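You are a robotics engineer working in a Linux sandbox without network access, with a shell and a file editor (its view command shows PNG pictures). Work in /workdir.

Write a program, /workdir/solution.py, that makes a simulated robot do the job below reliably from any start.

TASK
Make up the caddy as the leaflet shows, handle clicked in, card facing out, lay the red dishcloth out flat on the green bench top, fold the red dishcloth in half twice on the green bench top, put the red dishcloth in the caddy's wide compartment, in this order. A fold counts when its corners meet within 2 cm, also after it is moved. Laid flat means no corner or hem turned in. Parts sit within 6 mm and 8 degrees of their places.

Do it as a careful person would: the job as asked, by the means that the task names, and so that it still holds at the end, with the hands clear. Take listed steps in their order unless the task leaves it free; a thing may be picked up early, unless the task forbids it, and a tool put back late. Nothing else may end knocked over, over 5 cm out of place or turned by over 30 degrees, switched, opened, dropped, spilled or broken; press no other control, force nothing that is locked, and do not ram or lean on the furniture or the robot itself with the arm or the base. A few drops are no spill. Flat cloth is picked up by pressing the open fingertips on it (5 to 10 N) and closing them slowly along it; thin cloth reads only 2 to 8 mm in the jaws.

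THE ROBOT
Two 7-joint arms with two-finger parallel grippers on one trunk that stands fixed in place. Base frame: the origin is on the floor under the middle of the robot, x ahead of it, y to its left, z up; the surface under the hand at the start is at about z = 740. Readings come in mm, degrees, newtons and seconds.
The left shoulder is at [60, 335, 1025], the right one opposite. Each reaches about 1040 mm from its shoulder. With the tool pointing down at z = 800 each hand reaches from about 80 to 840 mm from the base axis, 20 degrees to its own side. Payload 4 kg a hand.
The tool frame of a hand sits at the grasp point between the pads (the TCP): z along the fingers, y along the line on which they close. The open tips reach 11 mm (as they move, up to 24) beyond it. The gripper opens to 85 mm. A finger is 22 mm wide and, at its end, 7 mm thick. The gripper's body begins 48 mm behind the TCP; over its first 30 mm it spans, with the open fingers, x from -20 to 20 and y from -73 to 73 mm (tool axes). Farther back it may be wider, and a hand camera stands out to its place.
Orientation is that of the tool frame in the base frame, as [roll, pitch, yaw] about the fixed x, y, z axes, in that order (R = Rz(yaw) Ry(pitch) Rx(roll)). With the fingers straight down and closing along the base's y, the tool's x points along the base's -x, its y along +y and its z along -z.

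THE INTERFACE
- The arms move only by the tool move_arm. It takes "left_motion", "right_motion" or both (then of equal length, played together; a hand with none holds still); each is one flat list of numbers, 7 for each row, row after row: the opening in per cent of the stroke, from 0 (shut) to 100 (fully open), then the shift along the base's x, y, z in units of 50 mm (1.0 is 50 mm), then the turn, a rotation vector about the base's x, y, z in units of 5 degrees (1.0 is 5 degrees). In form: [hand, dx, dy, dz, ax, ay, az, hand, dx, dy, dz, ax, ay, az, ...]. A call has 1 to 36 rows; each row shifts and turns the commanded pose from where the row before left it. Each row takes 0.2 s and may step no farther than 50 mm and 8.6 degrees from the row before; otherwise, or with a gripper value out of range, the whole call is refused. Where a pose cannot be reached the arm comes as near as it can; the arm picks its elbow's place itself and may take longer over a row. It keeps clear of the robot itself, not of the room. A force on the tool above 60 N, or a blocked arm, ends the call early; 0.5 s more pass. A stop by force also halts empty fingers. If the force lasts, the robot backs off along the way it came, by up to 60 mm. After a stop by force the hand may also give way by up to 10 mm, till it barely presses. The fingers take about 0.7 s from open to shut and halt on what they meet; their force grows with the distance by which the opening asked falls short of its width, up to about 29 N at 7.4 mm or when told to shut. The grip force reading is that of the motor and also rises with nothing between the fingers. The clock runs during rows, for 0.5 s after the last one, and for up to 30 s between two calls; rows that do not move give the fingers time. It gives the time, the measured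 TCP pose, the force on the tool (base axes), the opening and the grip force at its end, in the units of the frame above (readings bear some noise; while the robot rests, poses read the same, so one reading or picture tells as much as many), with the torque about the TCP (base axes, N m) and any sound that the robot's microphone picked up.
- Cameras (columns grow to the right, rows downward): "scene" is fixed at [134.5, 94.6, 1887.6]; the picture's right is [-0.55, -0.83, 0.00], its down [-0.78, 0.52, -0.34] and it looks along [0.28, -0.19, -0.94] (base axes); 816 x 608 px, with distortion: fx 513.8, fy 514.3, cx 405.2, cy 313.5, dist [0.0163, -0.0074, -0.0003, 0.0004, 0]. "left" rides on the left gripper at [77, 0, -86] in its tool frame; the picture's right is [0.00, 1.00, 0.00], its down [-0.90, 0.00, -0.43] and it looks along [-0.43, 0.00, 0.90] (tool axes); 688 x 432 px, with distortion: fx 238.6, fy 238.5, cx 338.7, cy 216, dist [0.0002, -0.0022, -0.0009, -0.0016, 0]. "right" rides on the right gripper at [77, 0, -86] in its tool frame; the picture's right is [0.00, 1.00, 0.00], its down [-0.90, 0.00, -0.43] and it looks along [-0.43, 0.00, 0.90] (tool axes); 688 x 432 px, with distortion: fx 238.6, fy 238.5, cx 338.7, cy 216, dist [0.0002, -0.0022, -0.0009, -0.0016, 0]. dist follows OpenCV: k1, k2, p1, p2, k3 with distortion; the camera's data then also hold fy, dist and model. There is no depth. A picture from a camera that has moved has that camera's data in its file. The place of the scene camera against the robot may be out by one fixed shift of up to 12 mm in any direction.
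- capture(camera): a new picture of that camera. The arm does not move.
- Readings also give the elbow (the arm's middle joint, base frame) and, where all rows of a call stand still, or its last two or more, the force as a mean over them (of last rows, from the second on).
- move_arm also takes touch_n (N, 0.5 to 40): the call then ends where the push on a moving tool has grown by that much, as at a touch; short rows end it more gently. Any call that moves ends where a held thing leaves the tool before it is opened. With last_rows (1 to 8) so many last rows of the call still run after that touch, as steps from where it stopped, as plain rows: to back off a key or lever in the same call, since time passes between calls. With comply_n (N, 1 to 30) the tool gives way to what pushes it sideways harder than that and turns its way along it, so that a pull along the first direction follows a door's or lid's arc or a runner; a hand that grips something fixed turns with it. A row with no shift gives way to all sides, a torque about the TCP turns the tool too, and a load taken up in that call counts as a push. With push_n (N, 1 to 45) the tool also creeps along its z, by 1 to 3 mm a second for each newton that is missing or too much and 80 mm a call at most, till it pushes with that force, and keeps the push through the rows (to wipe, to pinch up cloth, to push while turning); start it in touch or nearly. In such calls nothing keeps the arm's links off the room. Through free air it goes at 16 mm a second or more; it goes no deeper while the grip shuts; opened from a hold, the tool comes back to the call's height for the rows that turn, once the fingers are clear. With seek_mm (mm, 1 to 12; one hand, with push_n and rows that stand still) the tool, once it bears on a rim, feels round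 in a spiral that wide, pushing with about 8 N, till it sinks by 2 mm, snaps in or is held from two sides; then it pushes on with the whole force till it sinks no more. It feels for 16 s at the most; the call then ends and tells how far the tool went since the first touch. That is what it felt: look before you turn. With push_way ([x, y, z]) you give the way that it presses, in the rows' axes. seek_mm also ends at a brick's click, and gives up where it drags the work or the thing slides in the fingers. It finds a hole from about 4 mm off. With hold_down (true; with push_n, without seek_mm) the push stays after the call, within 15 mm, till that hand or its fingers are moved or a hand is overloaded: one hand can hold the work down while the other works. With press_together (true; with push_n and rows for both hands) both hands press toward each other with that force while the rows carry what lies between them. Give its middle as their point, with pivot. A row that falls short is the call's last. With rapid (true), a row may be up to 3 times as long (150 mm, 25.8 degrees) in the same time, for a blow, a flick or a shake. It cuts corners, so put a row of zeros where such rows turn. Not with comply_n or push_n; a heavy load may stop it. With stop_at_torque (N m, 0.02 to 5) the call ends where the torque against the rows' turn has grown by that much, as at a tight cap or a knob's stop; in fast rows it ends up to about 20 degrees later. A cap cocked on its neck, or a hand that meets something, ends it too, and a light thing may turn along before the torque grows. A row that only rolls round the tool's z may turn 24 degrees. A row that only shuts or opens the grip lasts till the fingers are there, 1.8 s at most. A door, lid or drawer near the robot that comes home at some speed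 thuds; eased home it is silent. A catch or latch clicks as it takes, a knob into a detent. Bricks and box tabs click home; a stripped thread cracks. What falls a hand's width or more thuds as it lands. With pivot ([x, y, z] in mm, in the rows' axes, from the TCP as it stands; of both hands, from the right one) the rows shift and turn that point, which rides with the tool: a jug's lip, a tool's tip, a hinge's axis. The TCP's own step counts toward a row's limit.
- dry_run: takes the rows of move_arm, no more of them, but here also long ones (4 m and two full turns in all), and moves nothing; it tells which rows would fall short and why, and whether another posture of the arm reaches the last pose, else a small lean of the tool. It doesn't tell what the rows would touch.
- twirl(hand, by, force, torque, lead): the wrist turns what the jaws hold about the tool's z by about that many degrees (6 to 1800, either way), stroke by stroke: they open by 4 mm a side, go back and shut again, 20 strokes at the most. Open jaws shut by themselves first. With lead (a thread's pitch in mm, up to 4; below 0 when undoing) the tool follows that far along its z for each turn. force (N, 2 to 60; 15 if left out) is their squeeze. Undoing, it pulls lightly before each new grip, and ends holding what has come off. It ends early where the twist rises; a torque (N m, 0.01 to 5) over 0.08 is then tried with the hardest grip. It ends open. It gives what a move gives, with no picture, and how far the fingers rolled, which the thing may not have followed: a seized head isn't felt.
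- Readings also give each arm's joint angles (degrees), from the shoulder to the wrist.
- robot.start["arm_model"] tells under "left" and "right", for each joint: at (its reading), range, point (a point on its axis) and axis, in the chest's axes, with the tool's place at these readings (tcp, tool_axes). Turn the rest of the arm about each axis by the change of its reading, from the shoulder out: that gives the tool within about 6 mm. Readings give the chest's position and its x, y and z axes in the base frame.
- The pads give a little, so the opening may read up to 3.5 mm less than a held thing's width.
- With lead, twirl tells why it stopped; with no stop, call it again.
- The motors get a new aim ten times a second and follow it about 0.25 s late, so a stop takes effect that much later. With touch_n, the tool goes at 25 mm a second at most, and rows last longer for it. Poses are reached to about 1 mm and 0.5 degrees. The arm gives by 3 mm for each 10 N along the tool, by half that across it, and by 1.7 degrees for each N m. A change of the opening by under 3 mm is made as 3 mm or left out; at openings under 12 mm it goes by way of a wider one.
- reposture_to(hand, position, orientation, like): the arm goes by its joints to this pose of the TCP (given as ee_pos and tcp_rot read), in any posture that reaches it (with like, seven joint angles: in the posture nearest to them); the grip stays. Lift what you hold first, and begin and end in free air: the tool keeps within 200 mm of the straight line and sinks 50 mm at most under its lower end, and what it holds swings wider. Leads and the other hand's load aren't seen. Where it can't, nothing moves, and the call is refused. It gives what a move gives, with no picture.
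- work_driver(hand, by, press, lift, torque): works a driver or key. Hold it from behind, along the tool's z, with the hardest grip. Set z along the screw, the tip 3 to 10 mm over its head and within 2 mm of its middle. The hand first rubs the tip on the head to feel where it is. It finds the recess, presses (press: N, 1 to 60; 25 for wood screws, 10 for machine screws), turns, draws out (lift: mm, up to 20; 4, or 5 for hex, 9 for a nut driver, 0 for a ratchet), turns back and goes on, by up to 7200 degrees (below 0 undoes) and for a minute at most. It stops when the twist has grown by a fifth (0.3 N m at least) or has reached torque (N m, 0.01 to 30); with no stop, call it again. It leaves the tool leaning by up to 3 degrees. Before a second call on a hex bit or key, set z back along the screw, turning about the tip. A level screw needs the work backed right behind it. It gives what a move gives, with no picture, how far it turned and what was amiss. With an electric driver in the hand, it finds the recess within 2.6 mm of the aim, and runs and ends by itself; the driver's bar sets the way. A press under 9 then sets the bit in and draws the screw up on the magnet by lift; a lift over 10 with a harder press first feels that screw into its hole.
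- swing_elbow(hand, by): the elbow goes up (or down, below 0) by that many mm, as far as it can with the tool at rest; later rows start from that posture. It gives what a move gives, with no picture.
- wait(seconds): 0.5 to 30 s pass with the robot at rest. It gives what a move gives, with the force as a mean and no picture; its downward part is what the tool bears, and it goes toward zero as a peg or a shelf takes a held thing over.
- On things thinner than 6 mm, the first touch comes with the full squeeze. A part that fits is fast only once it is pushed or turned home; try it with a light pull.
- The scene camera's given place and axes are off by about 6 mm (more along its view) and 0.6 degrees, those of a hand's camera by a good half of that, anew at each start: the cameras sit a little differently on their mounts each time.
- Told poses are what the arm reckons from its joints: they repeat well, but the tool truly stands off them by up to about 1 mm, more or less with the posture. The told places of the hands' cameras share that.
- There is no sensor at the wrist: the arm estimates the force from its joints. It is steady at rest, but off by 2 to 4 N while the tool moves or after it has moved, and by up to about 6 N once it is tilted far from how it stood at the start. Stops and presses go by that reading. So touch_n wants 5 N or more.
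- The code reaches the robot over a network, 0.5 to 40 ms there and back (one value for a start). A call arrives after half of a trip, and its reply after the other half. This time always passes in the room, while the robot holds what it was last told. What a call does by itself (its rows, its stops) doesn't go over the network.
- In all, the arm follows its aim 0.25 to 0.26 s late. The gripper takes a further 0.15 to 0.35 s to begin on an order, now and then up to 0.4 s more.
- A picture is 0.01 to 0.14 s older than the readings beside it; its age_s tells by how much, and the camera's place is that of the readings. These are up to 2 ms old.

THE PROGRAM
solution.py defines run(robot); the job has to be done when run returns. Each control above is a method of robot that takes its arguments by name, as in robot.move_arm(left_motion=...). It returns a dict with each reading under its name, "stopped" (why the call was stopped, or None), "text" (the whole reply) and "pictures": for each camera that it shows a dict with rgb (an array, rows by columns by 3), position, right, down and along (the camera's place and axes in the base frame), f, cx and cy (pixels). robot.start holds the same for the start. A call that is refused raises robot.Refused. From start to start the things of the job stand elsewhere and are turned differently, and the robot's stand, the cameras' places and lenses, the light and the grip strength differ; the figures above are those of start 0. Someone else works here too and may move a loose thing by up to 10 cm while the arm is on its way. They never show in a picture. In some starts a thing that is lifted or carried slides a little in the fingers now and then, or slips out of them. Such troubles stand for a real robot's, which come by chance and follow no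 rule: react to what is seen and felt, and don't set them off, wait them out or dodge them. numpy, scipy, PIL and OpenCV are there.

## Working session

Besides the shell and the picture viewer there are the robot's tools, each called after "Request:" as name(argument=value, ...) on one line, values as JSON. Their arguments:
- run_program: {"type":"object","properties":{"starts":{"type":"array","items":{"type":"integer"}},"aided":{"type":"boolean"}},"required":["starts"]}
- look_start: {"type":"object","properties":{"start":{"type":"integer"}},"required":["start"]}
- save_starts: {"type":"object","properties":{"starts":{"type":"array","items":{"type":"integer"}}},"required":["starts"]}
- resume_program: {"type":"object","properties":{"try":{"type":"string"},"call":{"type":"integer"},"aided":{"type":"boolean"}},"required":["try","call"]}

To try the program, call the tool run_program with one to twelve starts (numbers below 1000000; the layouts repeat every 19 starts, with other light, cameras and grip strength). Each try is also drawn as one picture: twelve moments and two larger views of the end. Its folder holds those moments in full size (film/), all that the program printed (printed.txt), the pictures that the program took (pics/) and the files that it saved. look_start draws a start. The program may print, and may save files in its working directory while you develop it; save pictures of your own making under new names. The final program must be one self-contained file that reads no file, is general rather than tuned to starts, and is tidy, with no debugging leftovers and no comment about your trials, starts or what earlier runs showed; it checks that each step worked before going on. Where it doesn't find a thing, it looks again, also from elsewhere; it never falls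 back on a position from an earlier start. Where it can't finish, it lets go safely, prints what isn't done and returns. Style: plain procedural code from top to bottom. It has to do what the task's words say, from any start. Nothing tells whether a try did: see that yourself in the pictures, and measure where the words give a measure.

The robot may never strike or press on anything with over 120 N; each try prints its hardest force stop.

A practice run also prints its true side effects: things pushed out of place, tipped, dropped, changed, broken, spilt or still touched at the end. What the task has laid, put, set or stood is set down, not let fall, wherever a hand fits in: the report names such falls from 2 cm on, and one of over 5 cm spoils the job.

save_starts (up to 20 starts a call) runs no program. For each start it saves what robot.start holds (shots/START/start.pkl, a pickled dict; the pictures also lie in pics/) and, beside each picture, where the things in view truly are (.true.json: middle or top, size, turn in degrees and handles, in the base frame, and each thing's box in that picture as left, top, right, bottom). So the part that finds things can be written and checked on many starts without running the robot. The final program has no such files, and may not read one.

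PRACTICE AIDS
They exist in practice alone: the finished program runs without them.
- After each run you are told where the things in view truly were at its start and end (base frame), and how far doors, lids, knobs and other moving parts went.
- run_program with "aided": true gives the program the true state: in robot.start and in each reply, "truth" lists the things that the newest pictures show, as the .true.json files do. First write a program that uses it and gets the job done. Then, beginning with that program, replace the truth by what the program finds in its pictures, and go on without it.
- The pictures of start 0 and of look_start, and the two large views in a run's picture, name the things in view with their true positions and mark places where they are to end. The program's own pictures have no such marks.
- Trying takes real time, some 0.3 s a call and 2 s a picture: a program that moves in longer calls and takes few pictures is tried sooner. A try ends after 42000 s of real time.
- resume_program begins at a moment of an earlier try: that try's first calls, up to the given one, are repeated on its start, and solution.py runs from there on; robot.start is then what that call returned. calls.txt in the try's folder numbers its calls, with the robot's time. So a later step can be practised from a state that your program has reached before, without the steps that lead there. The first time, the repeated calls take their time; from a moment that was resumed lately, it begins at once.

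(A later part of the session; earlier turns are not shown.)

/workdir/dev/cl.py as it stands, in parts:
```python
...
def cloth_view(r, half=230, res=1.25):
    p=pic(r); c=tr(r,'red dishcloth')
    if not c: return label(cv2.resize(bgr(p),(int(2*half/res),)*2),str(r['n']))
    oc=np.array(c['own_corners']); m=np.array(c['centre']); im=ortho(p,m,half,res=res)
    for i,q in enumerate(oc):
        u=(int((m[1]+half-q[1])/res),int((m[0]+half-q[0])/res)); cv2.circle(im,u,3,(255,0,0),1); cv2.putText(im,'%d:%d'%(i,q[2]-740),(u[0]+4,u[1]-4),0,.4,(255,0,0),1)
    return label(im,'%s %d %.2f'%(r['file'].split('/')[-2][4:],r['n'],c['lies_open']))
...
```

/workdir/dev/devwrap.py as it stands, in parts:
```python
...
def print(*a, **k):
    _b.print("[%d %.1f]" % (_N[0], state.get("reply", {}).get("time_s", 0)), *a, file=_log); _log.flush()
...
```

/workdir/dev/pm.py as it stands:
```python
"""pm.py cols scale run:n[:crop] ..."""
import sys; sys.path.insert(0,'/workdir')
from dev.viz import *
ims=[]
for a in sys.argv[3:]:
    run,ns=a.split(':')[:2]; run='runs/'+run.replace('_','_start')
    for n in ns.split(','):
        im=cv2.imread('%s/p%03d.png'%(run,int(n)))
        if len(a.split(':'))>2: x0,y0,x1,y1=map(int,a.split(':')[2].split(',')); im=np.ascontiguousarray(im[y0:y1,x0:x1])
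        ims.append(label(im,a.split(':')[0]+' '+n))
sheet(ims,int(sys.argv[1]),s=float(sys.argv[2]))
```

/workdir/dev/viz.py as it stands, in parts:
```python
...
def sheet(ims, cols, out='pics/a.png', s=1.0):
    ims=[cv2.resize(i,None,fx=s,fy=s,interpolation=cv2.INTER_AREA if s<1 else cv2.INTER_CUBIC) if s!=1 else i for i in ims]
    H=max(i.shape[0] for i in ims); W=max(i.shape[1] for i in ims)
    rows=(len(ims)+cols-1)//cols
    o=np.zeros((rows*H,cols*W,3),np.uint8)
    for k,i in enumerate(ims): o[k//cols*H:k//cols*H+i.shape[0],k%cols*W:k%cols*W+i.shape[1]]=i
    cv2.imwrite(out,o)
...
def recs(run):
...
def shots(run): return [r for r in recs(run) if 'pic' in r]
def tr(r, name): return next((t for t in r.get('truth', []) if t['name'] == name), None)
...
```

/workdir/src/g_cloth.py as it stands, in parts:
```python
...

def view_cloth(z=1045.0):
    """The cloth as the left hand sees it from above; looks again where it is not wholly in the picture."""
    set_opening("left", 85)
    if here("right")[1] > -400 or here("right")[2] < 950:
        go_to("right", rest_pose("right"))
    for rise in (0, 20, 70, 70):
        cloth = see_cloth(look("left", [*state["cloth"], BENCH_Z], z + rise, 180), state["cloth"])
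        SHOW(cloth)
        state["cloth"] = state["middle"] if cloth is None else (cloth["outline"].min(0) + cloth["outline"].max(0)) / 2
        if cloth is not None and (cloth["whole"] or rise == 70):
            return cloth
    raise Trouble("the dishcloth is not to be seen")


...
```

```bash
cd /workdir; for s in 0 3 6 12 14 16 18 1 8; do echo "=== $s"; awk '/STATE/{print} /FLAT/{f=1} f' runs/026_start$s/log.txt | grep -v "^ *File\|^    [a-z]" | cut -c1-230; done
```

```text
=== 0
[52 110.0] STATE {'front': np.int64(223), 'middle': array([403. , -78.1]), 'tray edge': np.float64(167.4130853870799), 'caddy': array([ 386.5, -458.7,   -0. ]), 'mount': {'left': array([-0.8,  2.4, -9.2, -0. , -0.1,  0.3]), 'right
[87 192.3] FLAT
[87 192.3]       cloth 234,138,1 230,-151,1 520,-166,1 528,129,1 d [289, 290, 295, 294, 417, 408] open 1.0
[92 203.1] pinch [('left', array([510.4, -20.5, 765.6, 177.6]), 3.2, array([-0.4, -0.2,  6.8])), ('right', array([248.8,  -8.3, 765.7, 177.7]), 2.6, array([-1.3,  0.6,  6.2]))]
[94 207.0]       cloth 254,-77,17 260,-85,17 551,-78,17 547,-74,18 d [10, 291, 5, 293, 297, 287] open 0.09
[95 209.5] laid [('left', array([532.9, 126.9, 772.4]), 2.6), ('right', array([272.6, 127.1, 771.9]), 2.6)]
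[95 209.5]       cloth 252,-4,1 258,-11,5 551,-11,2 550,-6,1 d [10, 293, 5, 298, 299, 292] open 0.51
[100 222.6]    see: area 0.54 whole ['0:143/f4', '3:144/f4', '1:3/f11', '2:1/f5'] open 0.52
[100 222.6] folded [304.  154.8] 1.084090368608799
[100 222.6] FOLD1 True
[100 222.6]       cloth 251,-4,1 258,-10,5 551,-11,2 550,-5,1 d [10, 293, 6, 299, 300, 292] open 0.52
[104 233.7] pinch [('left', array([403.3, 121.9, 766.4, 270.8]), 3.8, array([-0.7, -0.5,  5.4])), ('right', array([402.8,  15.7, 766.7,  90.5]), 3.2, array([0.6, 2. , 6.7]))]
[106 236.8]       cloth 269,27,1 234,-19,39 262,-31,47 288,31,1 d [69, 31, 81, 19, 74, 82] open 0.12
[107 239.7] laid [('left', array([493. , 121.6, 773.6]), 3.8), ('right', array([493.9,  14.8, 772.4]), 3.2)]
[107 239.7]       cloth 338,46,1 372,-12,1 423,-46,1 370,42,1 d [67, 61, 102, 32, 125, 54] open 0.28
[112 250.3]    see: area 0.32 whole ['3:171/f9', '0:88/f8'] open 0.3
[112 250.3] folded [183.7 190.7] 1.2733888228299644
[112 250.3] FOLD2 False
[112 250.3]       cloth 336,32,3 377,-24,1 428,-51,1 365,31,1 d [69, 57, 103, 29, 123, 56] open 0.3
[115 257.5] spot caddy [ 387.  -458.3   -0.1] 1.00 [-2.   1.9 -0.1]
[118 265.1] caddy grip 72.0 [ 0.3 -0.9 -1.3 -0.2  0.2 -0.1]
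[125 273.9] spot caddy [ 386.8 -217.7    0.4] 1.00 [-2.2  1.   0.4]
[128 282.1]    see: area 0.32 whole ['3:173/f9', '0:89/f8'] open 0.3
[132 293.2] pinch [('left', array([496.1, 129.1, 767.2, 274.7]), 4.5, array([ 2.7, -1.9,  4.6])), ('right', array([504.9,  -0.5, 765.6,  93.8]), 2.9, array([1.5, 1.1, 5.2]))]
[135 299.0]       cloth 394,-194,15 348,-293,87 395,-321,109 413,-197,21 d [130, 58, 153, 20, 158, 133] open 0.11
[136 301.9] laid [('left', array([ 498.6, -146.8,  777.9]), 4.5), ('right', array([ 499.3, -274.6,  777.2]), 2.9)]
[136 301.9]       cloth 383,-187,5 378,-283,5 437,-310,5 421,-176,5 d [96, 64, 134, 39, 134, 115] open 0.27
[142 312.7]    see: area 0.32 whole ['3:95/f9', '1:4/f8'] open 0.29
[142 312.7] STOWED
[142 312.7]       cloth 380,-189,5 377,-289,5 439,-312,5 417,-178,5 d [100, 66, 135, 38, 136, 117] open 0.29
=== 3
[53 120.2] STATE {'front': np.int64(222), 'middle': array([402.,   6.]), 'tray edge': np.float64(284.7240285812824), 'caddy': array([ 386.4, -407.8,    0.1]), 'mount': {'left': array([-0.5,  3. ,  3.4, -0. ,  0.1,  0. ]), 'right':
[134 296.1] FLAT
[134 296.1]       cloth 232,148,1 230,-149,1 521,-155,1 519,132,15 d [297, 291, 287, 287, 418, 403] open 0.98
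[139 306.6] pinch [('left', array([508.4,  -8.4, 765.5, 178.5]), 2.7, array([ 0.4, -1.1,  6.6])), ('right', array([245.7,  -0.1, 765.1, 178.4]), 2.7, array([-0.3, -1. ,  6.8]))]
[141 309.5]       cloth 253,-67,17 258,-73,16 549,-83,15 535,-62,21 d [7, 291, 25, 282, 296, 277] open 0.08
[142 312.8] laid [('left', array([533.3, 130.1, 772.2]), 2.7), ('right', array([272. , 129.8, 771.5]), 2.7)]
[142 312.8]       cloth 252,-2,1 256,-8,3 548,-8,4 529,18,1 d [7, 292, 32, 277, 296, 274] open 0.48
[147 324.2]    see: area 0.54 whole ['0:143/f3', '3:126/f2', '1:2/f6', '2:1/f7'] open 0.49
[147 324.2] folded [302.4 155.1] 1.077717003567182
[147 324.2] FOLD1 True
[147 324.2]       cloth 252,-1,1 256,-7,3 547,-9,4 529,18,1 d [7, 291, 32, 277, 295, 274] open 0.49
[151 335.9] pinch [('left', array([402.3, 126.8, 766.3, 270.9]), 4.8, array([-3. , -0.2,  7. ])), ('right', array([402.5,  19.8, 766.5,  91.3]), 4.0, array([ 2.6, -0.8,  6.5]))]
[153 339.6]       cloth 234,-9,19 229,-11,25 262,-12,20 242,11,34 d [8, 33, 33, 26, 28, 27] open 0.09
[154 343.3] laid [('left', array([492. , 125.5, 772.8]), 4.8), ('right', array([492.9,  17.4, 773.7]), 4.0)]
[154 343.3]       cloth 362,-11,4 363,-11,6 374,-15,1 383,12,7 d [2, 12, 29, 31, 13, 30] open 0.25
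[159 354.6]    see: area 0.27 whole ['3:176/f5', '3:132/f6', '3:122/f6', '0:4/f7'] open 0.26
[159 354.6] folded [154.  156.5] 1.0796195005945304
[159 354.6] FOLD2 True
[159 354.6]       cloth 363,-11,2 363,-11,5 374,-15,1 383,12,7 d [3, 12, 29, 30, 11, 30] open 0.26
[162 362.7] spot caddy [ 386.5 -407.9    0.1] 1.00 [-2.5 -1.6  0.1]
[165 370.2] caddy grip 72.0 [-0.3 -1.7 -1.1  0.1  0.3  0.3]
[172 379.7] spot caddy [ 385.9 -181.9    0.2] 1.00 [-2.1 -2.1  0.2]
[175 387.6]    see: area 0.27 whole ['3:177/f5', '3:131/f5', '3:122/f5', '0:4/f6'] open 0.26
[179 399.6] pinch [('left', array([490.4, 123.8, 766.3, 270.8]), 3.6, array([2.1, 0.1, 3.3])), ('right', array([492.3,  13.6, 769.6,  90.7]), 6.1, array([3.5, 0.3, 4.7]))]
[182 405.8]       cloth 383,-257,68 379,-259,74 403,-255,68 385,-235,84 d [7, 25, 31, 27, 20, 26] open 0.07
[183 408.9] laid [('left', array([ 497.8, -119.7,  778. ]), 3.6), ('right', array([ 499.3, -229.9,  780.3]), 3.6)]
[183 408.9]       cloth 373,-263,7 377,-263,9 387,-258,5 392,-239,8 d [4, 11, 19, 30, 15, 28] open 0.24
[189 419.7]    see: area 0.28 whole ['3:182/f7', '3:131/f4', '3:125/f6', '0:1/f4'] open 0.26
[189 419.7] STOWED
[189 419.7]       cloth 370,-262,6 373,-262,9 384,-258,5 389,-238,8 d [4, 12, 20, 30, 14, 28] open 0.26
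=== 6
[42 93.0] STATE {'front': np.int64(223), 'middle': array([403. ,  -3.5]), 'tray edge': np.float64(268.51080110718266), 'caddy': array([ 386.2, -410.5,   -0. ]), 'mount': {'left': array([ 0.7,  0.3, -7.5, -0.2, -0.5, -0.3]), 'right
[125 285.8] FLAT
[125 285.8]       cloth 523,141,4 234,145,3 231,-148,1 524,-151,8 d [289, 293, 293, 292, 410, 414] open 0.99
[130 297.8] pinch [('left', array([509.2,  -6.2, 765.6, 179.1]), 2.8, array([-2.4, -0.6,  6.5])), ('right', array([244.2,  -0.1, 765.6, 179. ]), 2.4, array([ 0.7, -3.1,  7.8]))]
[132 300.6]       cloth 548,-80,18 262,-75,18 261,-83,17 551,-103,20 d [286, 8, 290, 23, 287, 290] open 0.11
[133 303.1] laid [('left', array([534.3, 129.9, 771.7]), 2.8), ('right', array([271.2, 129.3, 771.4]), 2.4)]
[133 303.1]       cloth 550,-3,1 257,-3,1 259,-9,1 552,-9,11 d [293, 6, 293, 11, 291, 295] open 0.51
[138 313.7]    see: area 0.54 whole ['1:144/f6', '0:144/f4', '2:4/f10', '3:3/f4'] open 0.52
[138 313.7] folded [301. 155.] 1.0705826397146254
[138 313.7] FOLD1 True
[138 313.7]       cloth 550,-3,1 257,-2,1 258,-8,1 551,-9,11 d [293, 6, 293, 11, 292, 294] open 0.52
[142 324.7] pinch [('left', array([405.5, 124.8, 766.1, 270.3]), 4.0, array([-0.3, -1.1,  5.5])), ('right', array([404.3,  16.3, 767.4,  90.5]), 3.2, array([ 0.8, -0.7,  5.8]))]
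[144 327.8]       cloth 267,-1,12 265,-2,13 257,-16,28 280,-11,23 d [2, 22, 24, 19, 24, 20] open 0.08
[145 330.7] laid [('left', array([494. , 124.9, 772.4]), 4.0), ('right', array([492.5,  15.1, 772.7]), 2.8)]
[145 330.7]       cloth 360,1,1 357,0,1 367,-14,5 402,-7,1 d [3, 17, 35, 42, 17, 45] open 0.25
[150 341.1]    see: area 0.28 whole ['0:134/f7', '3:181/f4', '2:1/f21', '3:110/f4'] open 0.26
[150 341.1] folded [158.5 158. ] 1.1205231866825207
[150 341.1] FOLD2 True
[150 341.1]       cloth 348,5,1 344,4,2 354,-9,2 391,-6,1 d [4, 16, 37, 44, 15, 48] open 0.26
[153 348.5] spot caddy [ 386.  -410.9   -0. ] 1.00 [-2.  -0.7 -0. ]
[156 355.6] caddy grip 72.0 [ 0.5 -0.3 -1.5 -0.1  0.1  0.1]
[163 364.6] spot caddy [ 388.1 -183.5    0.5] 1.00 [-2.  -1.8 -0.5]
[166 372.7]    see: area 0.28 whole ['0:135/f6', '3:182/f5', '2:8/f20', '3:110/f3'] open 0.26
[170 383.6] pinch [('left', array([481.6, 123.2, 766.3, 268.8]), 3.2, array([1.6, 0.5, 5. ])), ('right', array([479.3,   9. , 768.2,  88.3]), 4.0, array([ 0.8, -1.1,  4.3]))]
[173 390.4]       cloth 396,-195,37 385,-189,35 373,-245,71 405,-246,74 d [12, 67, 32, 63, 64, 71] open 0.1
[174 394.0] laid [('left', array([ 499. , -120.4,  776.6]), 3.2), ('right', array([ 499.8, -233.7,  776.7]), 2.4)]
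[174 394.0]       cloth 403,-202,5 375,-182,5 372,-249,5 374,-243,5 d [34, 67, 6, 50, 56, 61] open 0.25
[180 403.8]    see: area 0.30 whole ['0:151/f5', '2:6/f12', '0:126/f3'] open 0.27
[180 403.8] STOWED
[180 403.8]       cloth 403,-202,5 375,-182,5 371,-251,5 374,-244,5 d [34, 69, 7, 51, 58, 62] open 0.27
=== 12
[52 111.0] STATE {'front': np.int64(225), 'middle': array([405. , 103.4]), 'tray edge': np.float64(375.51724527871943), 'caddy': array([ 391.7, -303.6,   -0.1]), 'mount': {'left': array([ 3.5,  4.5,  8.1, -0.3, -0.2, -0. ]), 'righ
[95 209.7] FLAT
[95 209.7]       cloth 233,179,1 236,-114,1 528,-113,1 525,179,1 d [293, 292, 292, 292, 415, 411] open 1.0
[100 220.5] pinch [('left', array([512.1,  33.9, 765.5, 180.4]), 2.7, array([0.7, 1. , 6.1])), ('right', array([251.3,  31.8, 765.8, 180.5]), 2.4, array([-1.6,  0. ,  7. ]))]
[102 223.3]       cloth 256,-74,16 260,-77,17 549,-88,17 549,-86,18 d [5, 289, 2, 293, 293, 289] open 0.08
[103 225.8] laid [('left', array([536. , 129.4, 771.7]), 2.7), ('right', array([274.1, 129.8, 771.3]), 2.0)]
[103 225.8]       cloth 257,-6,1 260,-10,3 552,-8,3 552,-3,1 d [5, 292, 5, 295, 295, 292] open 0.51
[108 237.2]    see: area 0.54 whole ['3:145/f4', '0:146/f3', '2:2/f6', '1:2/f6'] open 0.52
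[108 237.2] folded [304.1 154.4] 1.081450653983353
[108 237.2] FOLD1 True
[108 237.2]       cloth 257,-5,1 260,-8,3 552,-7,3 552,-2,1 d [4, 292, 5, 295, 295, 292] open 0.52
[112 248.2] pinch [('left', array([403.8, 126.7, 766.4, 271.8]), 4.8, array([0.6, 1.1, 6.2])), ('right', array([405.5,  18.5, 767.2,  91.8]), 4.1, array([-1. ,  1.4,  7. ]))]
[114 251.2]       cloth 251,-8,16 249,-5,19 274,-12,24 270,-3,16 d [4, 26, 12, 19, 24, 21] open 0.08
[115 254.1] laid [('left', array([494.9, 124.9, 772.9]), 5.3), ('right', array([496.2,  17. , 774.4]), 4.1)]
[115 254.1]       cloth 365,-13,2 366,-10,5 386,-18,1 368,-7,1 d [4, 21, 21, 6, 21, 5] open 0.25
[120 264.7]    see: area 0.28 whole ['2:202/f7', '3:148/f6', '2:123/f5', '1:2/f6'] open 0.27
[120 264.7] folded [158.3 160.2] 1.132794292508918
[120 264.7] FOLD2 True
[120 264.7]       cloth 365,-12,2 366,-9,5 387,-17,1 368,-6,1 d [4, 22, 21, 6, 22, 5] open 0.27
[123 272.1] spot caddy [ 391.7 -303.5   -0.1] 1.00 [ 1.7  1.7 -0.1]
[126 279.0] caddy grip 72.1 [ 0.4 -0.3 -2.  -0.1  0.2  0.2]
[133 286.6] spot caddy [ 389.7 -183.5   -0.4] 1.00 [ 0.7  1.2 -0.4]
[136 293.9]    see: area 0.28 whole ['2:202/f6', '3:147/f4', '2:124/f4', '0:2/f6'] open 0.27
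[140 304.7] pinch [('left', array([490.5, 129.4, 766.1, 272.6]), 3.2, array([ 0.8, -1.4,  4.2])), ('right', array([497. ,  15.6, 769.5,  92.1]), 4.4, array([1. , 0.5, 5.4]))]
[143 310.4]       cloth 390,-271,78 384,-272,84 409,-262,74 406,-258,70 d [8, 28, 6, 22, 21, 29] open 0.07
[144 313.4] laid [('left', array([ 502.4, -122. ,  776.9]), 3.2), ('right', array([ 502. , -234.7,  776.5]), 4.4)]
[144 313.4]       cloth 385,-276,7 388,-275,9 399,-268,5 383,-263,5 d [3, 13, 16, 13, 16, 13] open 0.24
[150 323.3]    see: area 0.28 whole ['2:200/f8', '3:140/f5', '2:134/f1', '0:2/f2'] open 0.27
[150 323.3] STOWED
[150 323.3]       cloth 388,-276,7 390,-275,9 401,-268,5 386,-264,5 d [3, 13, 15, 12, 15, 12] open 0.27
=== 14
[52 114.8] STATE {'front': np.int64(217), 'middle': array([397. ,  -2.3]), 'tray edge': np.float64(268.1673215588976), 'caddy': array([ 380.8, -407.8,    0. ]), 'mount': {'left': array([ 2.9, -2.8, -2.7, -0. , -0.7,  0.2]), 'right
[109 246.6] FLAT
[109 246.6]       cloth 541,146,1 277,117,17 293,-171,1 582,-138,1 d [266, 288, 290, 286, 402, 397] open 0.96
[114 257.8] pinch [('left', array([553.4,   0.3, 765.3, 184.6]), 2.5, array([-1. ,  1.1,  7.6])), ('right', array([292.2, -19.8, 765.6, 184.5]), 2.8, array([ 2.8, -2.5,  6.9]))]
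[116 260.8]       cloth 541,-48,21 265,-46,27 255,-87,17 543,-61,21 d [276, 43, 289, 13, 288, 278] open 0.11
[117 263.4] laid [('left', array([526.8, 129.8, 771.5]), 2.5), ('right', array([267.1, 130.1, 772.2]), 2.5)]
[117 263.4]       cloth 545,-3,4 269,26,1 256,-7,1 545,-6,6 d [277, 35, 289, 3, 289, 277] open 0.49
[122 274.2]    see: area 0.54 whole ['0:145/f4', '1:120/f5', '0:1/f4', '2:4/f23'] open 0.49
[122 274.2] folded [304. 156.] 1.0792865636147444
[122 274.2] FOLD1 True
[122 274.2]       cloth 546,0,4 269,26,1 257,-7,1 546,-3,6 d [278, 35, 289, 3, 289, 278] open 0.49
[126 285.2] pinch [('left', array([401.2, 126.2, 766.1, 271. ]), 3.6, array([ 0.6, -1.1,  5.4])), ('right', array([399.7,  18.8, 767.3,  90.6]), 3.9, array([2.3, 0.7, 5.8]))]
[128 288.3]       cloth 256,-4,18 252,17,27 228,-9,24 260,-5,21 d [23, 35, 32, 5, 29, 24] open 0.08
[129 291.2] laid [('left', array([488.1, 128.4, 774.2]), 3.6), ('right', array([488.2,  18.7, 774.4]), 4.5)]
[129 291.2]       cloth 357,0,1 359,17,5 356,-4,15 372,-6,1 d [17, 23, 21, 16, 14, 26] open 0.25
[134 302.0]    see: area 0.28 whole ['1:130/f8', '1:192/f5', '2:10/f5', '3:128/f5'] open 0.26
[134 302.0] folded [158.9 155.2] 1.1373602853745541
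[134 302.0] FOLD2 True
[134 302.0]       cloth 358,0,1 360,17,4 356,-4,15 373,-6,1 d [17, 24, 22, 16, 14, 26] open 0.26
[137 309.4] spot caddy [ 380.4 -407.5   -0.1] 1.00 [-2.6 -0.7 -0.1]
[140 317.7] caddy grip 72.0 [ 0.2 -0.7 -1.7  0.2  0.1  0.2]
[147 327.2] spot caddy [ 378.8 -175.3   -0.4] 0.97 [-2.2 -1.  -0.4]
[150 334.6]    see: area 0.28 whole ['1:131/f8', '1:192/f6', '2:9/f6', '3:129/f6'] open 0.26
[154 346.6] pinch [('left', array([488. , 127.9, 765.7, 269.1]), 3.9, array([-0.9, -2.3,  5.6])), ('right', array([486.7,  17.3, 769.6,  89. ]), 6.4, array([1.8, 1.8, 4.7]))]
[157 354.2]       cloth 389,-249,71 387,-228,78 365,-255,77 392,-242,69 d [22, 34, 31, 7, 25, 17] open 0.07
[158 357.2] laid [('left', array([ 491.4, -114. ,  776.9]), 3.6), ('right', array([ 492.6, -224.6,  778.9]), 3.9)]
[158 357.2]       cloth 375,-253,5 377,-240,8 374,-261,12 382,-250,5 d [13, 21, 15, 7, 10, 11] open 0.24
[164 367.5]    see: area 0.29 whole ['1:194/f8', '1:132/f6', '3:132/f4', '2:7/f6'] open 0.26
[164 367.5] STOWED
[164 367.5]       cloth 375,-254,5 377,-240,8 373,-259,13 382,-250,5 d [14, 20, 15, 8, 9, 11] open 0.26
=== 16
[52 118.7] STATE {'front': np.int64(219), 'middle': array([399. , -89.7]), 'tray edge': np.float64(145.8754434060939), 'caddy': array([ 383.6, -460.3,    0.3]), 'mount': {'left': array([-1.2,  3.1, -6.5,  0.1,  0.2, -0.4]), 'right
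[112 262.5] FLAT
[112 262.5]       cloth 274,128,3 276,-167,5 570,-167,1 568,125,1 d [295, 294, 292, 294, 417, 412] open 1.0
[117 273.3] pinch [('left', array([550.8, -19.9, 765.7, 180.1]), 2.5, array([0. , 0.7, 7.4])), ('right', array([290.6, -19.5, 766.2, 180.3]), 2.5, array([-1.8, -0.8,  6. ]))]
[119 276.2]       cloth 251,-94,16 254,-105,17 548,-112,16 543,-110,20 d [11, 294, 6, 292, 297, 289] open 0.09
[120 279.5] laid [('left', array([529. , 105.9, 772.2]), 2.5), ('right', array([269.5, 105.4, 771.9]), 2.5)]
[120 279.5]       cloth 251,-28,1 253,-32,6 548,-33,2 548,-25,1 d [6, 295, 8, 297, 297, 295] open 0.48
[125 290.4]    see: area 0.54 whole ['3:143/f5', '0:143/f2', '2:1/f5', '1:2/f8'] open 0.49
[125 290.4] folded [302.7 154.7] 1.0800475624256838
[125 290.4] FOLD1 True
[125 290.4]       cloth 251,-28,1 253,-32,6 548,-32,2 548,-24,1 d [6, 295, 8, 297, 297, 295] open 0.49
[129 301.4] pinch [('left', array([396.8, 100.1, 766.5, 271.8]), 3.6, array([-0.6,  0.5,  7.3])), ('right', array([398.4,  -7.5, 767.5,  91.7]), 4.0, array([-0.1,  0.4,  6.8]))]
[131 305.1]       cloth 240,-34,18 224,-33,28 261,-36,21 260,-28,18 d [18, 37, 8, 20, 21, 37] open 0.08
[132 308.0] laid [('left', array([488.7, 100. , 773.8]), 3.2), ('right', array([490.2,  -7. , 774.7]), 4.0)]
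[132 308.0]       cloth 359,-38,2 361,-36,12 373,-39,1 363,-30,1 d [10, 16, 13, 9, 14, 12] open 0.25
[137 318.7]    see: area 0.28 whole ['2:200/f4', '3:143/f4', '0:1/f5', '2:126/f8'] open 0.27
[137 318.7] folded [157. 156.] 1.1068727705112962
[137 318.7] FOLD2 True
[137 318.7]       cloth 358,-38,2 360,-37,9 373,-40,1 362,-31,1 d [7, 15, 14, 8, 15, 10] open 0.27
[140 326.3] spot caddy [ 383.2 -461.     0.3] 1.00 [-1.8 -1.8  0.3]
[143 334.5] caddy grip 72.0 [ 0.1  0.3 -2.   0.   0.1  0. ]
[150 344.3] spot caddy [ 384.  -207.9    0.3] 1.00 [-1.  -1.6  0.3]
[153 351.9]    see: area 0.28 whole ['2:202/f7', '3:146/f5', '0:1/f4', '2:126/f6'] open 0.27
[157 363.9] pinch [('left', array([485.8,  99.5, 766.1, 269.9]), 4.0, array([1.3, 0.5, 5.8])), ('right', array([487.5, -11.9, 771.2,  90.2]), 4.3, array([-0.5,  3.4,  4.6]))]
[160 370.3]       cloth 385,-292,75 368,-292,82 398,-287,73 396,-284,73 d [18, 31, 3, 13, 14, 30] open 0.07
[161 373.2] laid [('left', array([ 496. , -145.2,  778. ]), 4.0), ('right', array([ 496. , -256.4,  777.8]), 4.3)]
[161 373.2]       cloth 379,-300,6 382,-300,16 385,-290,5 380,-288,5 d [10, 15, 5, 12, 11, 16] open 0.24
[167 383.3]    see: area 0.28 whole ['2:202/f7', '3:141/f7', '2:139/f2', '0:2/f3'] open 0.26
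[167 383.3] STOWED
[167 383.3]       cloth 379,-300,6 382,-299,14 386,-290,5 381,-289,5 d [8, 13, 5, 11, 12, 13] open 0.26
=== 18
[52 107.7] STATE {'front': np.int64(223), 'middle': array([403. ,   2.5]), 'tray edge': np.float64(278.3219515512588), 'caddy': array([ 389. , -408.3,   -0.1]), 'mount': {'left': array([ 0.5,  2.1,  3.1, -0.2, -0.2, -0.3]), 'right
[99 211.9] FLAT
[99 211.9]       cloth 234,145,1 245,-136,1 521,-162,1 525,132,5 d [281, 277, 294, 291, 420, 387] open 0.99
[104 222.6] pinch [('left', array([508.3, -12.3, 765.2, 177.4]), 3.2, array([ 0.4, -0.1,  6.4])), ('right', array([246.9,   0.1, 765.6, 177.9]), 2.7, array([-1. , -1.7,  6.4]))]
[106 225.7]       cloth 254,-86,18 269,-86,21 555,-96,18 545,-84,21 d [15, 286, 15, 291, 301, 276] open 0.11
[107 228.4] laid [('left', array([533.1, 130.3, 772.7]), 2.4), ('right', array([272.3, 130.6, 771.3]), 2.7)]
[107 228.4]       cloth 254,-3,1 266,-7,1 555,-9,2 549,-2,1 d [12, 289, 9, 295, 301, 283] open 0.5
[112 239.7]    see: area 0.54 whole ['0:145/f3', '3:145/f4', '0:7/f8', '2:2/f3'] open 0.5
[112 239.7] folded [303. 154.] 1.076551724137931
[112 239.7] FOLD1 True
[112 239.7]       cloth 253,-1,1 265,-6,1 554,-9,2 548,-2,1 d [13, 289, 9, 295, 301, 283] open 0.5
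[116 251.2] pinch [('left', array([402.9, 126.8, 766. , 271.1]), 4.3, array([-0.4,  0.3,  5.1])), ('right', array([402.4,  20.2, 767.6,  91.2]), 5.1, array([-0.1, -1.4,  5.8]))]
[118 254.2]       cloth 259,-3,14 258,1,27 275,-11,19 268,0,16 d [13, 22, 13, 9, 18, 14] open 0.08
[119 257.8] laid [('left', array([493. , 126.1, 773.8]), 4.3), ('right', array([493.9,  18.7, 775. ]), 4.3)]
[119 257.8]       cloth 360,-6,2 371,-3,5 377,-16,1 364,-1,1 d [11, 14, 19, 6, 19, 8] open 0.25
[124 268.2]    see: area 0.28 whole ['1:200/f5', '3:146/f6', '2:128/f4', '0:7/f10'] open 0.26
[124 268.2] folded [156.1 161.4] 1.1235671819262782
[124 268.2] FOLD2 True
[124 268.2]       cloth 361,-7,2 372,-4,6 377,-16,1 365,-1,1 d [12, 13, 19, 7, 18, 9] open 0.26
[127 276.2] spot caddy [ 388.8 -408.3   -0.1] 1.00 [ 0.8 -2.  -0.1]
[130 283.7] caddy grip 72.1 [-0.3 -0.2 -1.5  0.1  0.2  0.4]
[137 292.2] spot caddy [ 387.7 -180.    -0.2] 1.00 [ 0.7 -1.7 -0.2]
[140 299.4]    see: area 0.28 whole ['1:201/f6', '3:147/f5', '2:129/f4', '0:9/f11'] open 0.26
[144 311.1] pinch [('left', array([488.8, 131.6, 765.6, 271.9]), 3.5, array([0.1, 2.7, 4.2])), ('right', array([493.7,  18.7, 769.9,  92.1]), 6.5, array([1.3, 0.1, 5.7]))]
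[147 317.4]       cloth 386,-253,65 386,-251,80 407,-262,69 401,-250,67 d [15, 26, 13, 15, 23, 19] open 0.07
[148 321.1] laid [('left', array([ 498.5, -118.5,  778. ]), 3.2), ('right', array([ 500.8, -231. ,  777.8]), 4.9)]
[148 321.1]       cloth 371,-260,6 377,-258,9 391,-267,5 375,-255,5 d [7, 17, 20, 6, 21, 5] open 0.25
[154 331.7]    see: area 0.28 whole ['2:205/f8', '3:150/f8', '2:132/f9', '0:4/f6'] open 0.27
[154 331.7] STOWED
[154 331.7]       cloth 371,-261,6 378,-259,9 392,-268,5 376,-256,5 d [7, 17, 20, 7, 22, 5] open 0.27
=== 1
[64 121.4] STATE {'front': np.int64(222), 'middle': array([402. , -82.4]), 'tray edge': np.float64(160.26936689764597), 'caddy': array([ 388.6, -460. ,   -0.3]), 'mount': {'left': array([-0.3,  0.6, -3.3,  0. ,  0.1, -0.5]), 'righ
[140 283.7] FLAT
[140 283.7]       cloth 520,139,1 233,135,1 227,-158,1 522,-150,1 d [287, 293, 295, 289, 417, 405] open 0.98
[145 294.1] pinch [('left', array([505.7,  -9.6, 765.9, 180.8]), 2.9, array([-1. , -3. ,  7.4])), ('right', array([244.8, -11.6, 766. , 181.1]), 2.9, array([-0.8, -1.2,  7.7]))]
[147 297.0]       cloth 550,-101,24 264,-77,17 258,-86,18 539,-112,33 d [287, 10, 282, 17, 292, 277] open 0.11
[148 299.5] laid [('left', array([533.5, 119.4, 772.7]), 3.2), ('right', array([272. , 120.6, 771.3]), 2.9)]
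[148 299.5]       cloth 557,-11,1 261,-15,1 257,-19,2 539,-14,2 d [296, 5, 282, 18, 300, 278] open 0.47
[151 303.6] Traceback (most recent call last):
         ~~~~~~~~^^^^^^^^^^^^^^^
    ~~~~~~~~~~^^
    ~~~~~^^^^^^^^^^^^^^^^^^^^^^^^^^^^^
    ~~~~~~^^^^^^^^^^^^^^^^^^^^^^^^^^^^^^^^^^^^^^^^^^^^^^^^^^^^
    ~~~~^^^^^^^^^^^^^^^^^^^^^^^^^^^^^^^^^^
<run_path>.Setback: the right arm did not get where it was sent

=== 8
[52 100.0] STATE {'front': np.int64(323), 'middle': array([503. ,  58.5]), 'tray edge': np.float64(336.81423644572493), 'caddy': array([ 488.6, -354.8,   -0. ]), 'mount': {'left': array([ 0.7,  1. , -3.2,  0.1, -0.1, -0.2]), 'righ
[164 364.1] FLAT
[164 364.1]       cloth 334,145,1 335,-147,1 622,-147,1 623,142,2 d [292, 287, 289, 289, 410, 408] open 0.97
[169 375.0] pinch [('left', array([610.6,  -3.8, 765.6, 179.3]), 5.5, array([ 3.8, -1.7,  7.2])), ('right', array([349.5,   0.5, 765.8, 179.5]), 2.3, array([ 0.9, -1.8,  6.8]))]
[171 378.9]       cloth 358,-62,16 367,-66,16 653,-82,23 650,-70,21 d [9, 286, 12, 292, 295, 283] open 0.09
[172 382.1] laid [('left', array([632.9, 128.5, 770.7]), 2.3), ('right', array([373.2, 129. , 773.2]), 2.3)]
[172 382.1]       cloth 354,-4,1 360,-9,4 648,-5,3 648,-3,1 d [8, 288, 2, 294, 294, 288] open 0.5
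[175 386.9] Traceback (most recent call last):
         ~~~~~~~~^^^^^^^^^^^^^^^
    ~~~~~~~~~~^^
    ~~~~~^^^^^^^^^^^^^^^^^^^^^^^^^^^^^
    ~~~~~~^^^^^^^^^^^^^^^^^^^^^^^^^^^^^^^^^^^^^^^^^^^^^^^^^^^^
    ~~~~^^^^^^^^^^^^^^^^^^^^^^^^^^^^^^^^^^
<run_path>.Setback: the right arm did not get where it was sent
```

```bash
cd /workdir; cat dev/viz.py dev/sm.py dev/ed.py; python - <<'E'
import sys; sys.path.insert(0,'/workdir')
from dev.viz import *
for r in recs('runs/026_start16'):
    if r['n']==167: print(tr(r,'red dishcloth'))
E
```

```text
import cv2, numpy as np, pickle, glob
def load(f): return pickle.load(open(f,'rb'))['pic']
def bgr(p): return np.ascontiguousarray(p['rgb'][:,:,::-1])
def sheet(ims, cols, out='pics/a.png', s=1.0):
    ims=[cv2.resize(i,None,fx=s,fy=s,interpolation=cv2.INTER_AREA if s<1 else cv2.INTER_CUBIC) if s!=1 else i for i in ims]
    H=max(i.shape[0] for i in ims); W=max(i.shape[1] for i in ims)
    rows=(len(ims)+cols-1)//cols
    o=np.zeros((rows*H,cols*W,3),np.uint8)
    for k,i in enumerate(ims): o[k//cols*H:k//cols*H+i.shape[0],k%cols*W:k%cols*W+i.shape[1]]=i
    cv2.imwrite(out,o)
def project(p, P):
    d = np.asarray(P, float) - p['position']
    z = d @ p['along']; x = d @ p['right'] / z; y = d @ p['down'] / z
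    k1, k2, p1, p2, k3 = p['dist']; r2 = x*x + y*y; g = 1 + k1*r2 + k2*r2*r2
    return np.stack([p['cx'] + p['f']*(x*g + 2*p1*x*y + p2*(r2 + 2*x*x)), p['cy'] + p['fy']*(y*g + p1*(r2 + 2*y*y) + 2*p2*x*y)], -1)
def ortho(p, c, half, z=741, res=1.0, yaw=0):
    """x up, y left"""
    t = np.arange(half, -half, -res); X, Y = np.meshgrid(t, t, indexing='ij')
    a = np.radians(yaw); X, Y = X*np.cos(a) - Y*np.sin(a), X*np.sin(a) + Y*np.cos(a)
    uv = project(p, np.stack([X + c[0], Y + c[1], np.full_like(X, z)], -1)).astype(np.float32)
    return cv2.remap(bgr(p), uv[..., 0], uv[..., 1], cv2.INTER_CUBIC)
def recs(run):
    o = []
    with open(run + '/rec.pkl', 'rb') as f:
        while True:
            try: r = pickle.load(f)
            except EOFError: break
            if 'pic' in r: r['file'] = run + '/p%03d.png' % r['n']
            o.append(r)
    return o
def pic(r):
    p = dict(r['pic']); p['rgb'] = np.ascontiguousarray(cv2.imread(r['file'])[:, :, ::-1]); p['position']=np.array(p['position'],float); p['free rows']=245; p['axes']=np.stack([p[k] for k in ('right','down','along')],1); return p
def shots(run): return [r for r in recs(run) if 'pic' in r]
def tr(r, name): return next((t for t in r.get('truth', []) if t['name'] == name), None)
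def label(im, s): cv2.putText(im, s, (4, 18), 0, .6, (0, 0, 0), 3); cv2.putText(im, s, (4, 18), 0, .6, (0, 255, 255), 1); return im
def lib():
    g = {}; exec(''.join(open(f).read() for f in sorted(glob.glob('/workdir/src/*.py'))), g)
    import types; m = types.ModuleType('m'); m.__dict__.update(g); return m
def planar(p, O, A, B, ra, rb, res=0.25, grid=10):
    """image on the plane O + a A + b B; a to the right, b up"""
    a = np.arange(ra[0], ra[1], res); b = np.arange(rb[1], rb[0], -res); X, Y = np.meshgrid(a, b)
    uv = project(p, np.asarray(O) + X[..., None]*np.asarray(A) + Y[..., None]*np.asarray(B)).astype(np.float32)
    im = cv2.remap(bgr(p), uv[..., 0], uv[..., 1], cv2.INTER_CUBIC)
    if grid:
        for v in range(int(np.ceil(ra[0]/grid))*grid, int(ra[1]), grid):
            x = int((v-ra[0])/res); cv2.line(im, (x, 0), (x, 6), (0, 0, 255), 1)
            if v % (2*grid) == 0: cv2.putText(im, str(v), (x-10, 18), 0, .38, (0, 0, 255), 1)
            for w in range(int(np.ceil(rb[0]/grid))*grid, int(rb[1]), grid):
                y = int((rb[1]-w)/res); im[min(y, im.shape[0]-1), min(x, im.shape[1]-1)] = (0, 0, 255); 
                cv2.circle(im, (x, y), 1, (0, 0, 255), -1) if v % (2*grid) == 0 and w % (2*grid) == 0 else None
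        for w in range(int(np.ceil(rb[0]/grid))*grid, int(rb[1]), grid):
            y = int((rb[1]-w)/res); cv2.line(im, (0, y), (6, y), (0, 0, 255), 1)
            if w % (2*grid) == 0: cv2.putText(im, str(w), (8, y+4), 0, .38, (0, 0, 255), 1)
    return im
def axes2(yaw):
    a = np.radians(yaw); return np.array([np.cos(a), np.sin(a), 0]), np.array([-np.sin(a), np.cos(a), 0])
"""one line per cloth round: sm.py RUNPREFIX"""
import sys,glob,re
for d in sorted(glob.glob('/workdir/runs/%s_start*'%sys.argv[1]),key=lambda d:int(d.split('start')[1])):
    o=[]; last=None
    L=open(d+'/log.txt').read().split('\n')
    for l in L:
        m=re.match(r'\[(\d+) ([\d.]+)\] +(.*)',l)
        if not m: continue
        n,t,s=m.groups()
        if s.startswith('see:'): last=(n,s.split()[2],s.split()[-1])
        elif s.startswith('flat?'): o.append('|%s %s/%s'%last)
        elif s.startswith('hem '): o.append('H'+re.search(r'len (\d+)',s).group(1)+('-' if '[-1' in s[-10:] else '+'))
        elif s.startswith('pinch'): o.append('('+','.join(re.findall(r'\]\), ([\d.]+), arr',s))+')')
        elif s.startswith(('trail','smooth','second','dry','FLAT','STOWED','ONE')): o.append(s.split()[0])
        elif s.startswith(('SETBACK','FOLD','STOP')): o.append(s[:42])
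    print(d.split('/')[-1][9:],t,' '.join(o),L[-3][:90] if 'Traceback' in ''.join(L) else '')
def sub(f, a, b):
    s=open(f).read(); assert s.count(a)==1, (f,a,s.count(a)); open(f,'w').write(s.replace(a,b))
def cut(f, a, b, new):
    s=open(f).read(); i=s.index(a); j=s.index(b,i) if b else len(s); open(f,'w').write(s[:i]+new+s[j:])
A,B,C,D,E,F,G=['/workdir/src/'+n+'.py' for n in 'a_head b_motion c_camera d_see_parts e_assembly f_see_cloth g_cloth'.split()]
{'name': 'red dishcloth', 'centre': [444.0, -219.0, 748.0], 'corners': [[361.0, -153.0, 752.0], [379.0, -300.0, 746.0], [522.0, -279.0, 763.0], [508.0, -137.0, 758.0]], 'top_z': 763.0, 'own_corners': [[379.0, -300.0, 746.0], [382.0, -299.0, 754.0], [386.0, -290.0, 745.0], [381.0, -289.0, 745.0]], 'lies_open': 0.26}
```

```bash
cd /workdir; python dev/pm.py 3 1.3 026_14:109:180,0,520,250 026_3:134:180,0,520,250 026_10:103,126:180,0,520,250 026_5:156:180,0,520,250 026_8:164:180,0,520,250
```

```text
(no output)
```

View /workdir/pics/a.png

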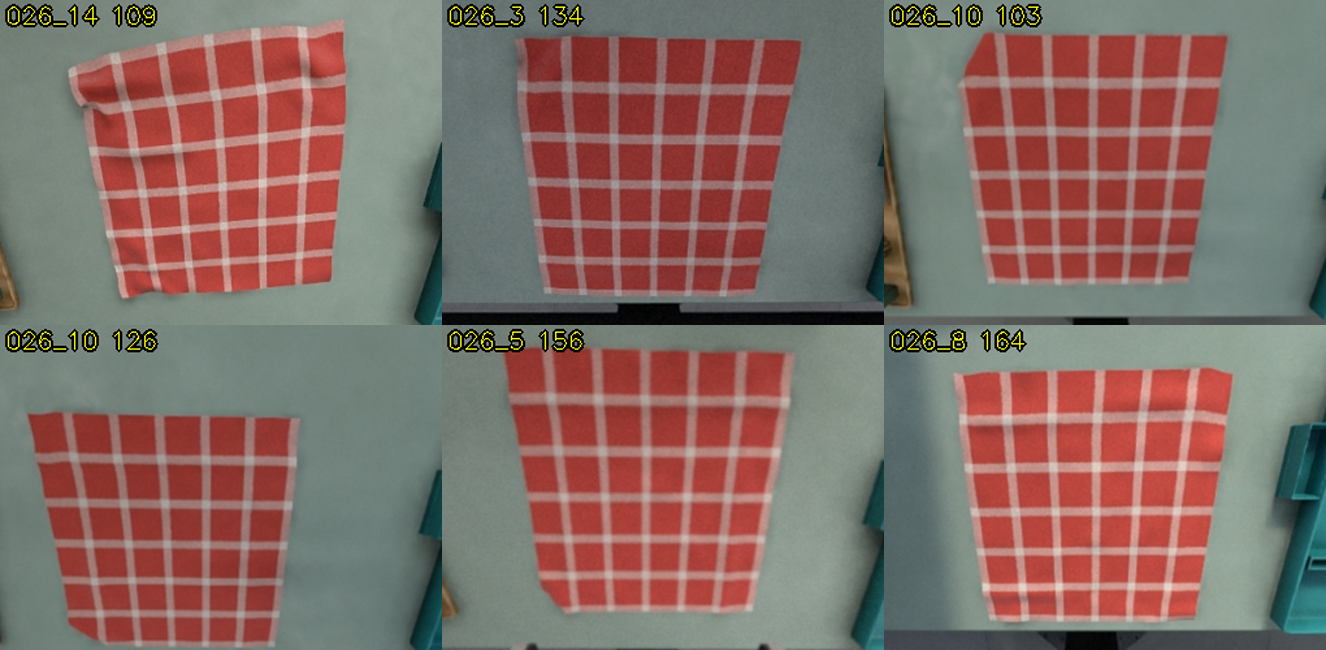

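```bash
cd /workdir; cat > dev/cv.py <<'E'
"""plan views of view_cloth pictures: cv.py cols res run[:n,n]..."""
import sys; sys.path.insert(0,'/workdir')
from dev.viz import *
from dev.cl import cloth_view
ims=[]
for a in sys.argv[3:]:
    run='runs/'+a.split(':')[0].replace('_','_start'); ns=[int(n) for n in a.split(':')[1].split(',')] if ':' in a else None
    for r in shots(run):
        if (r['n'] in ns) if ns else ('view_cloth' in r['who']): ims.append(cloth_view(r,185,float(sys.argv[2])))
sheet(ims,int(sys.argv[1]))
E
python dev/cv.py 6 1.5 026_10:71,78,94,103,119,126,142,149 026_5:73,84,100,111,127,140,156,163 026_8:89,99,115,131,147,164 026_16:88,96
```

```text
(no output)
```

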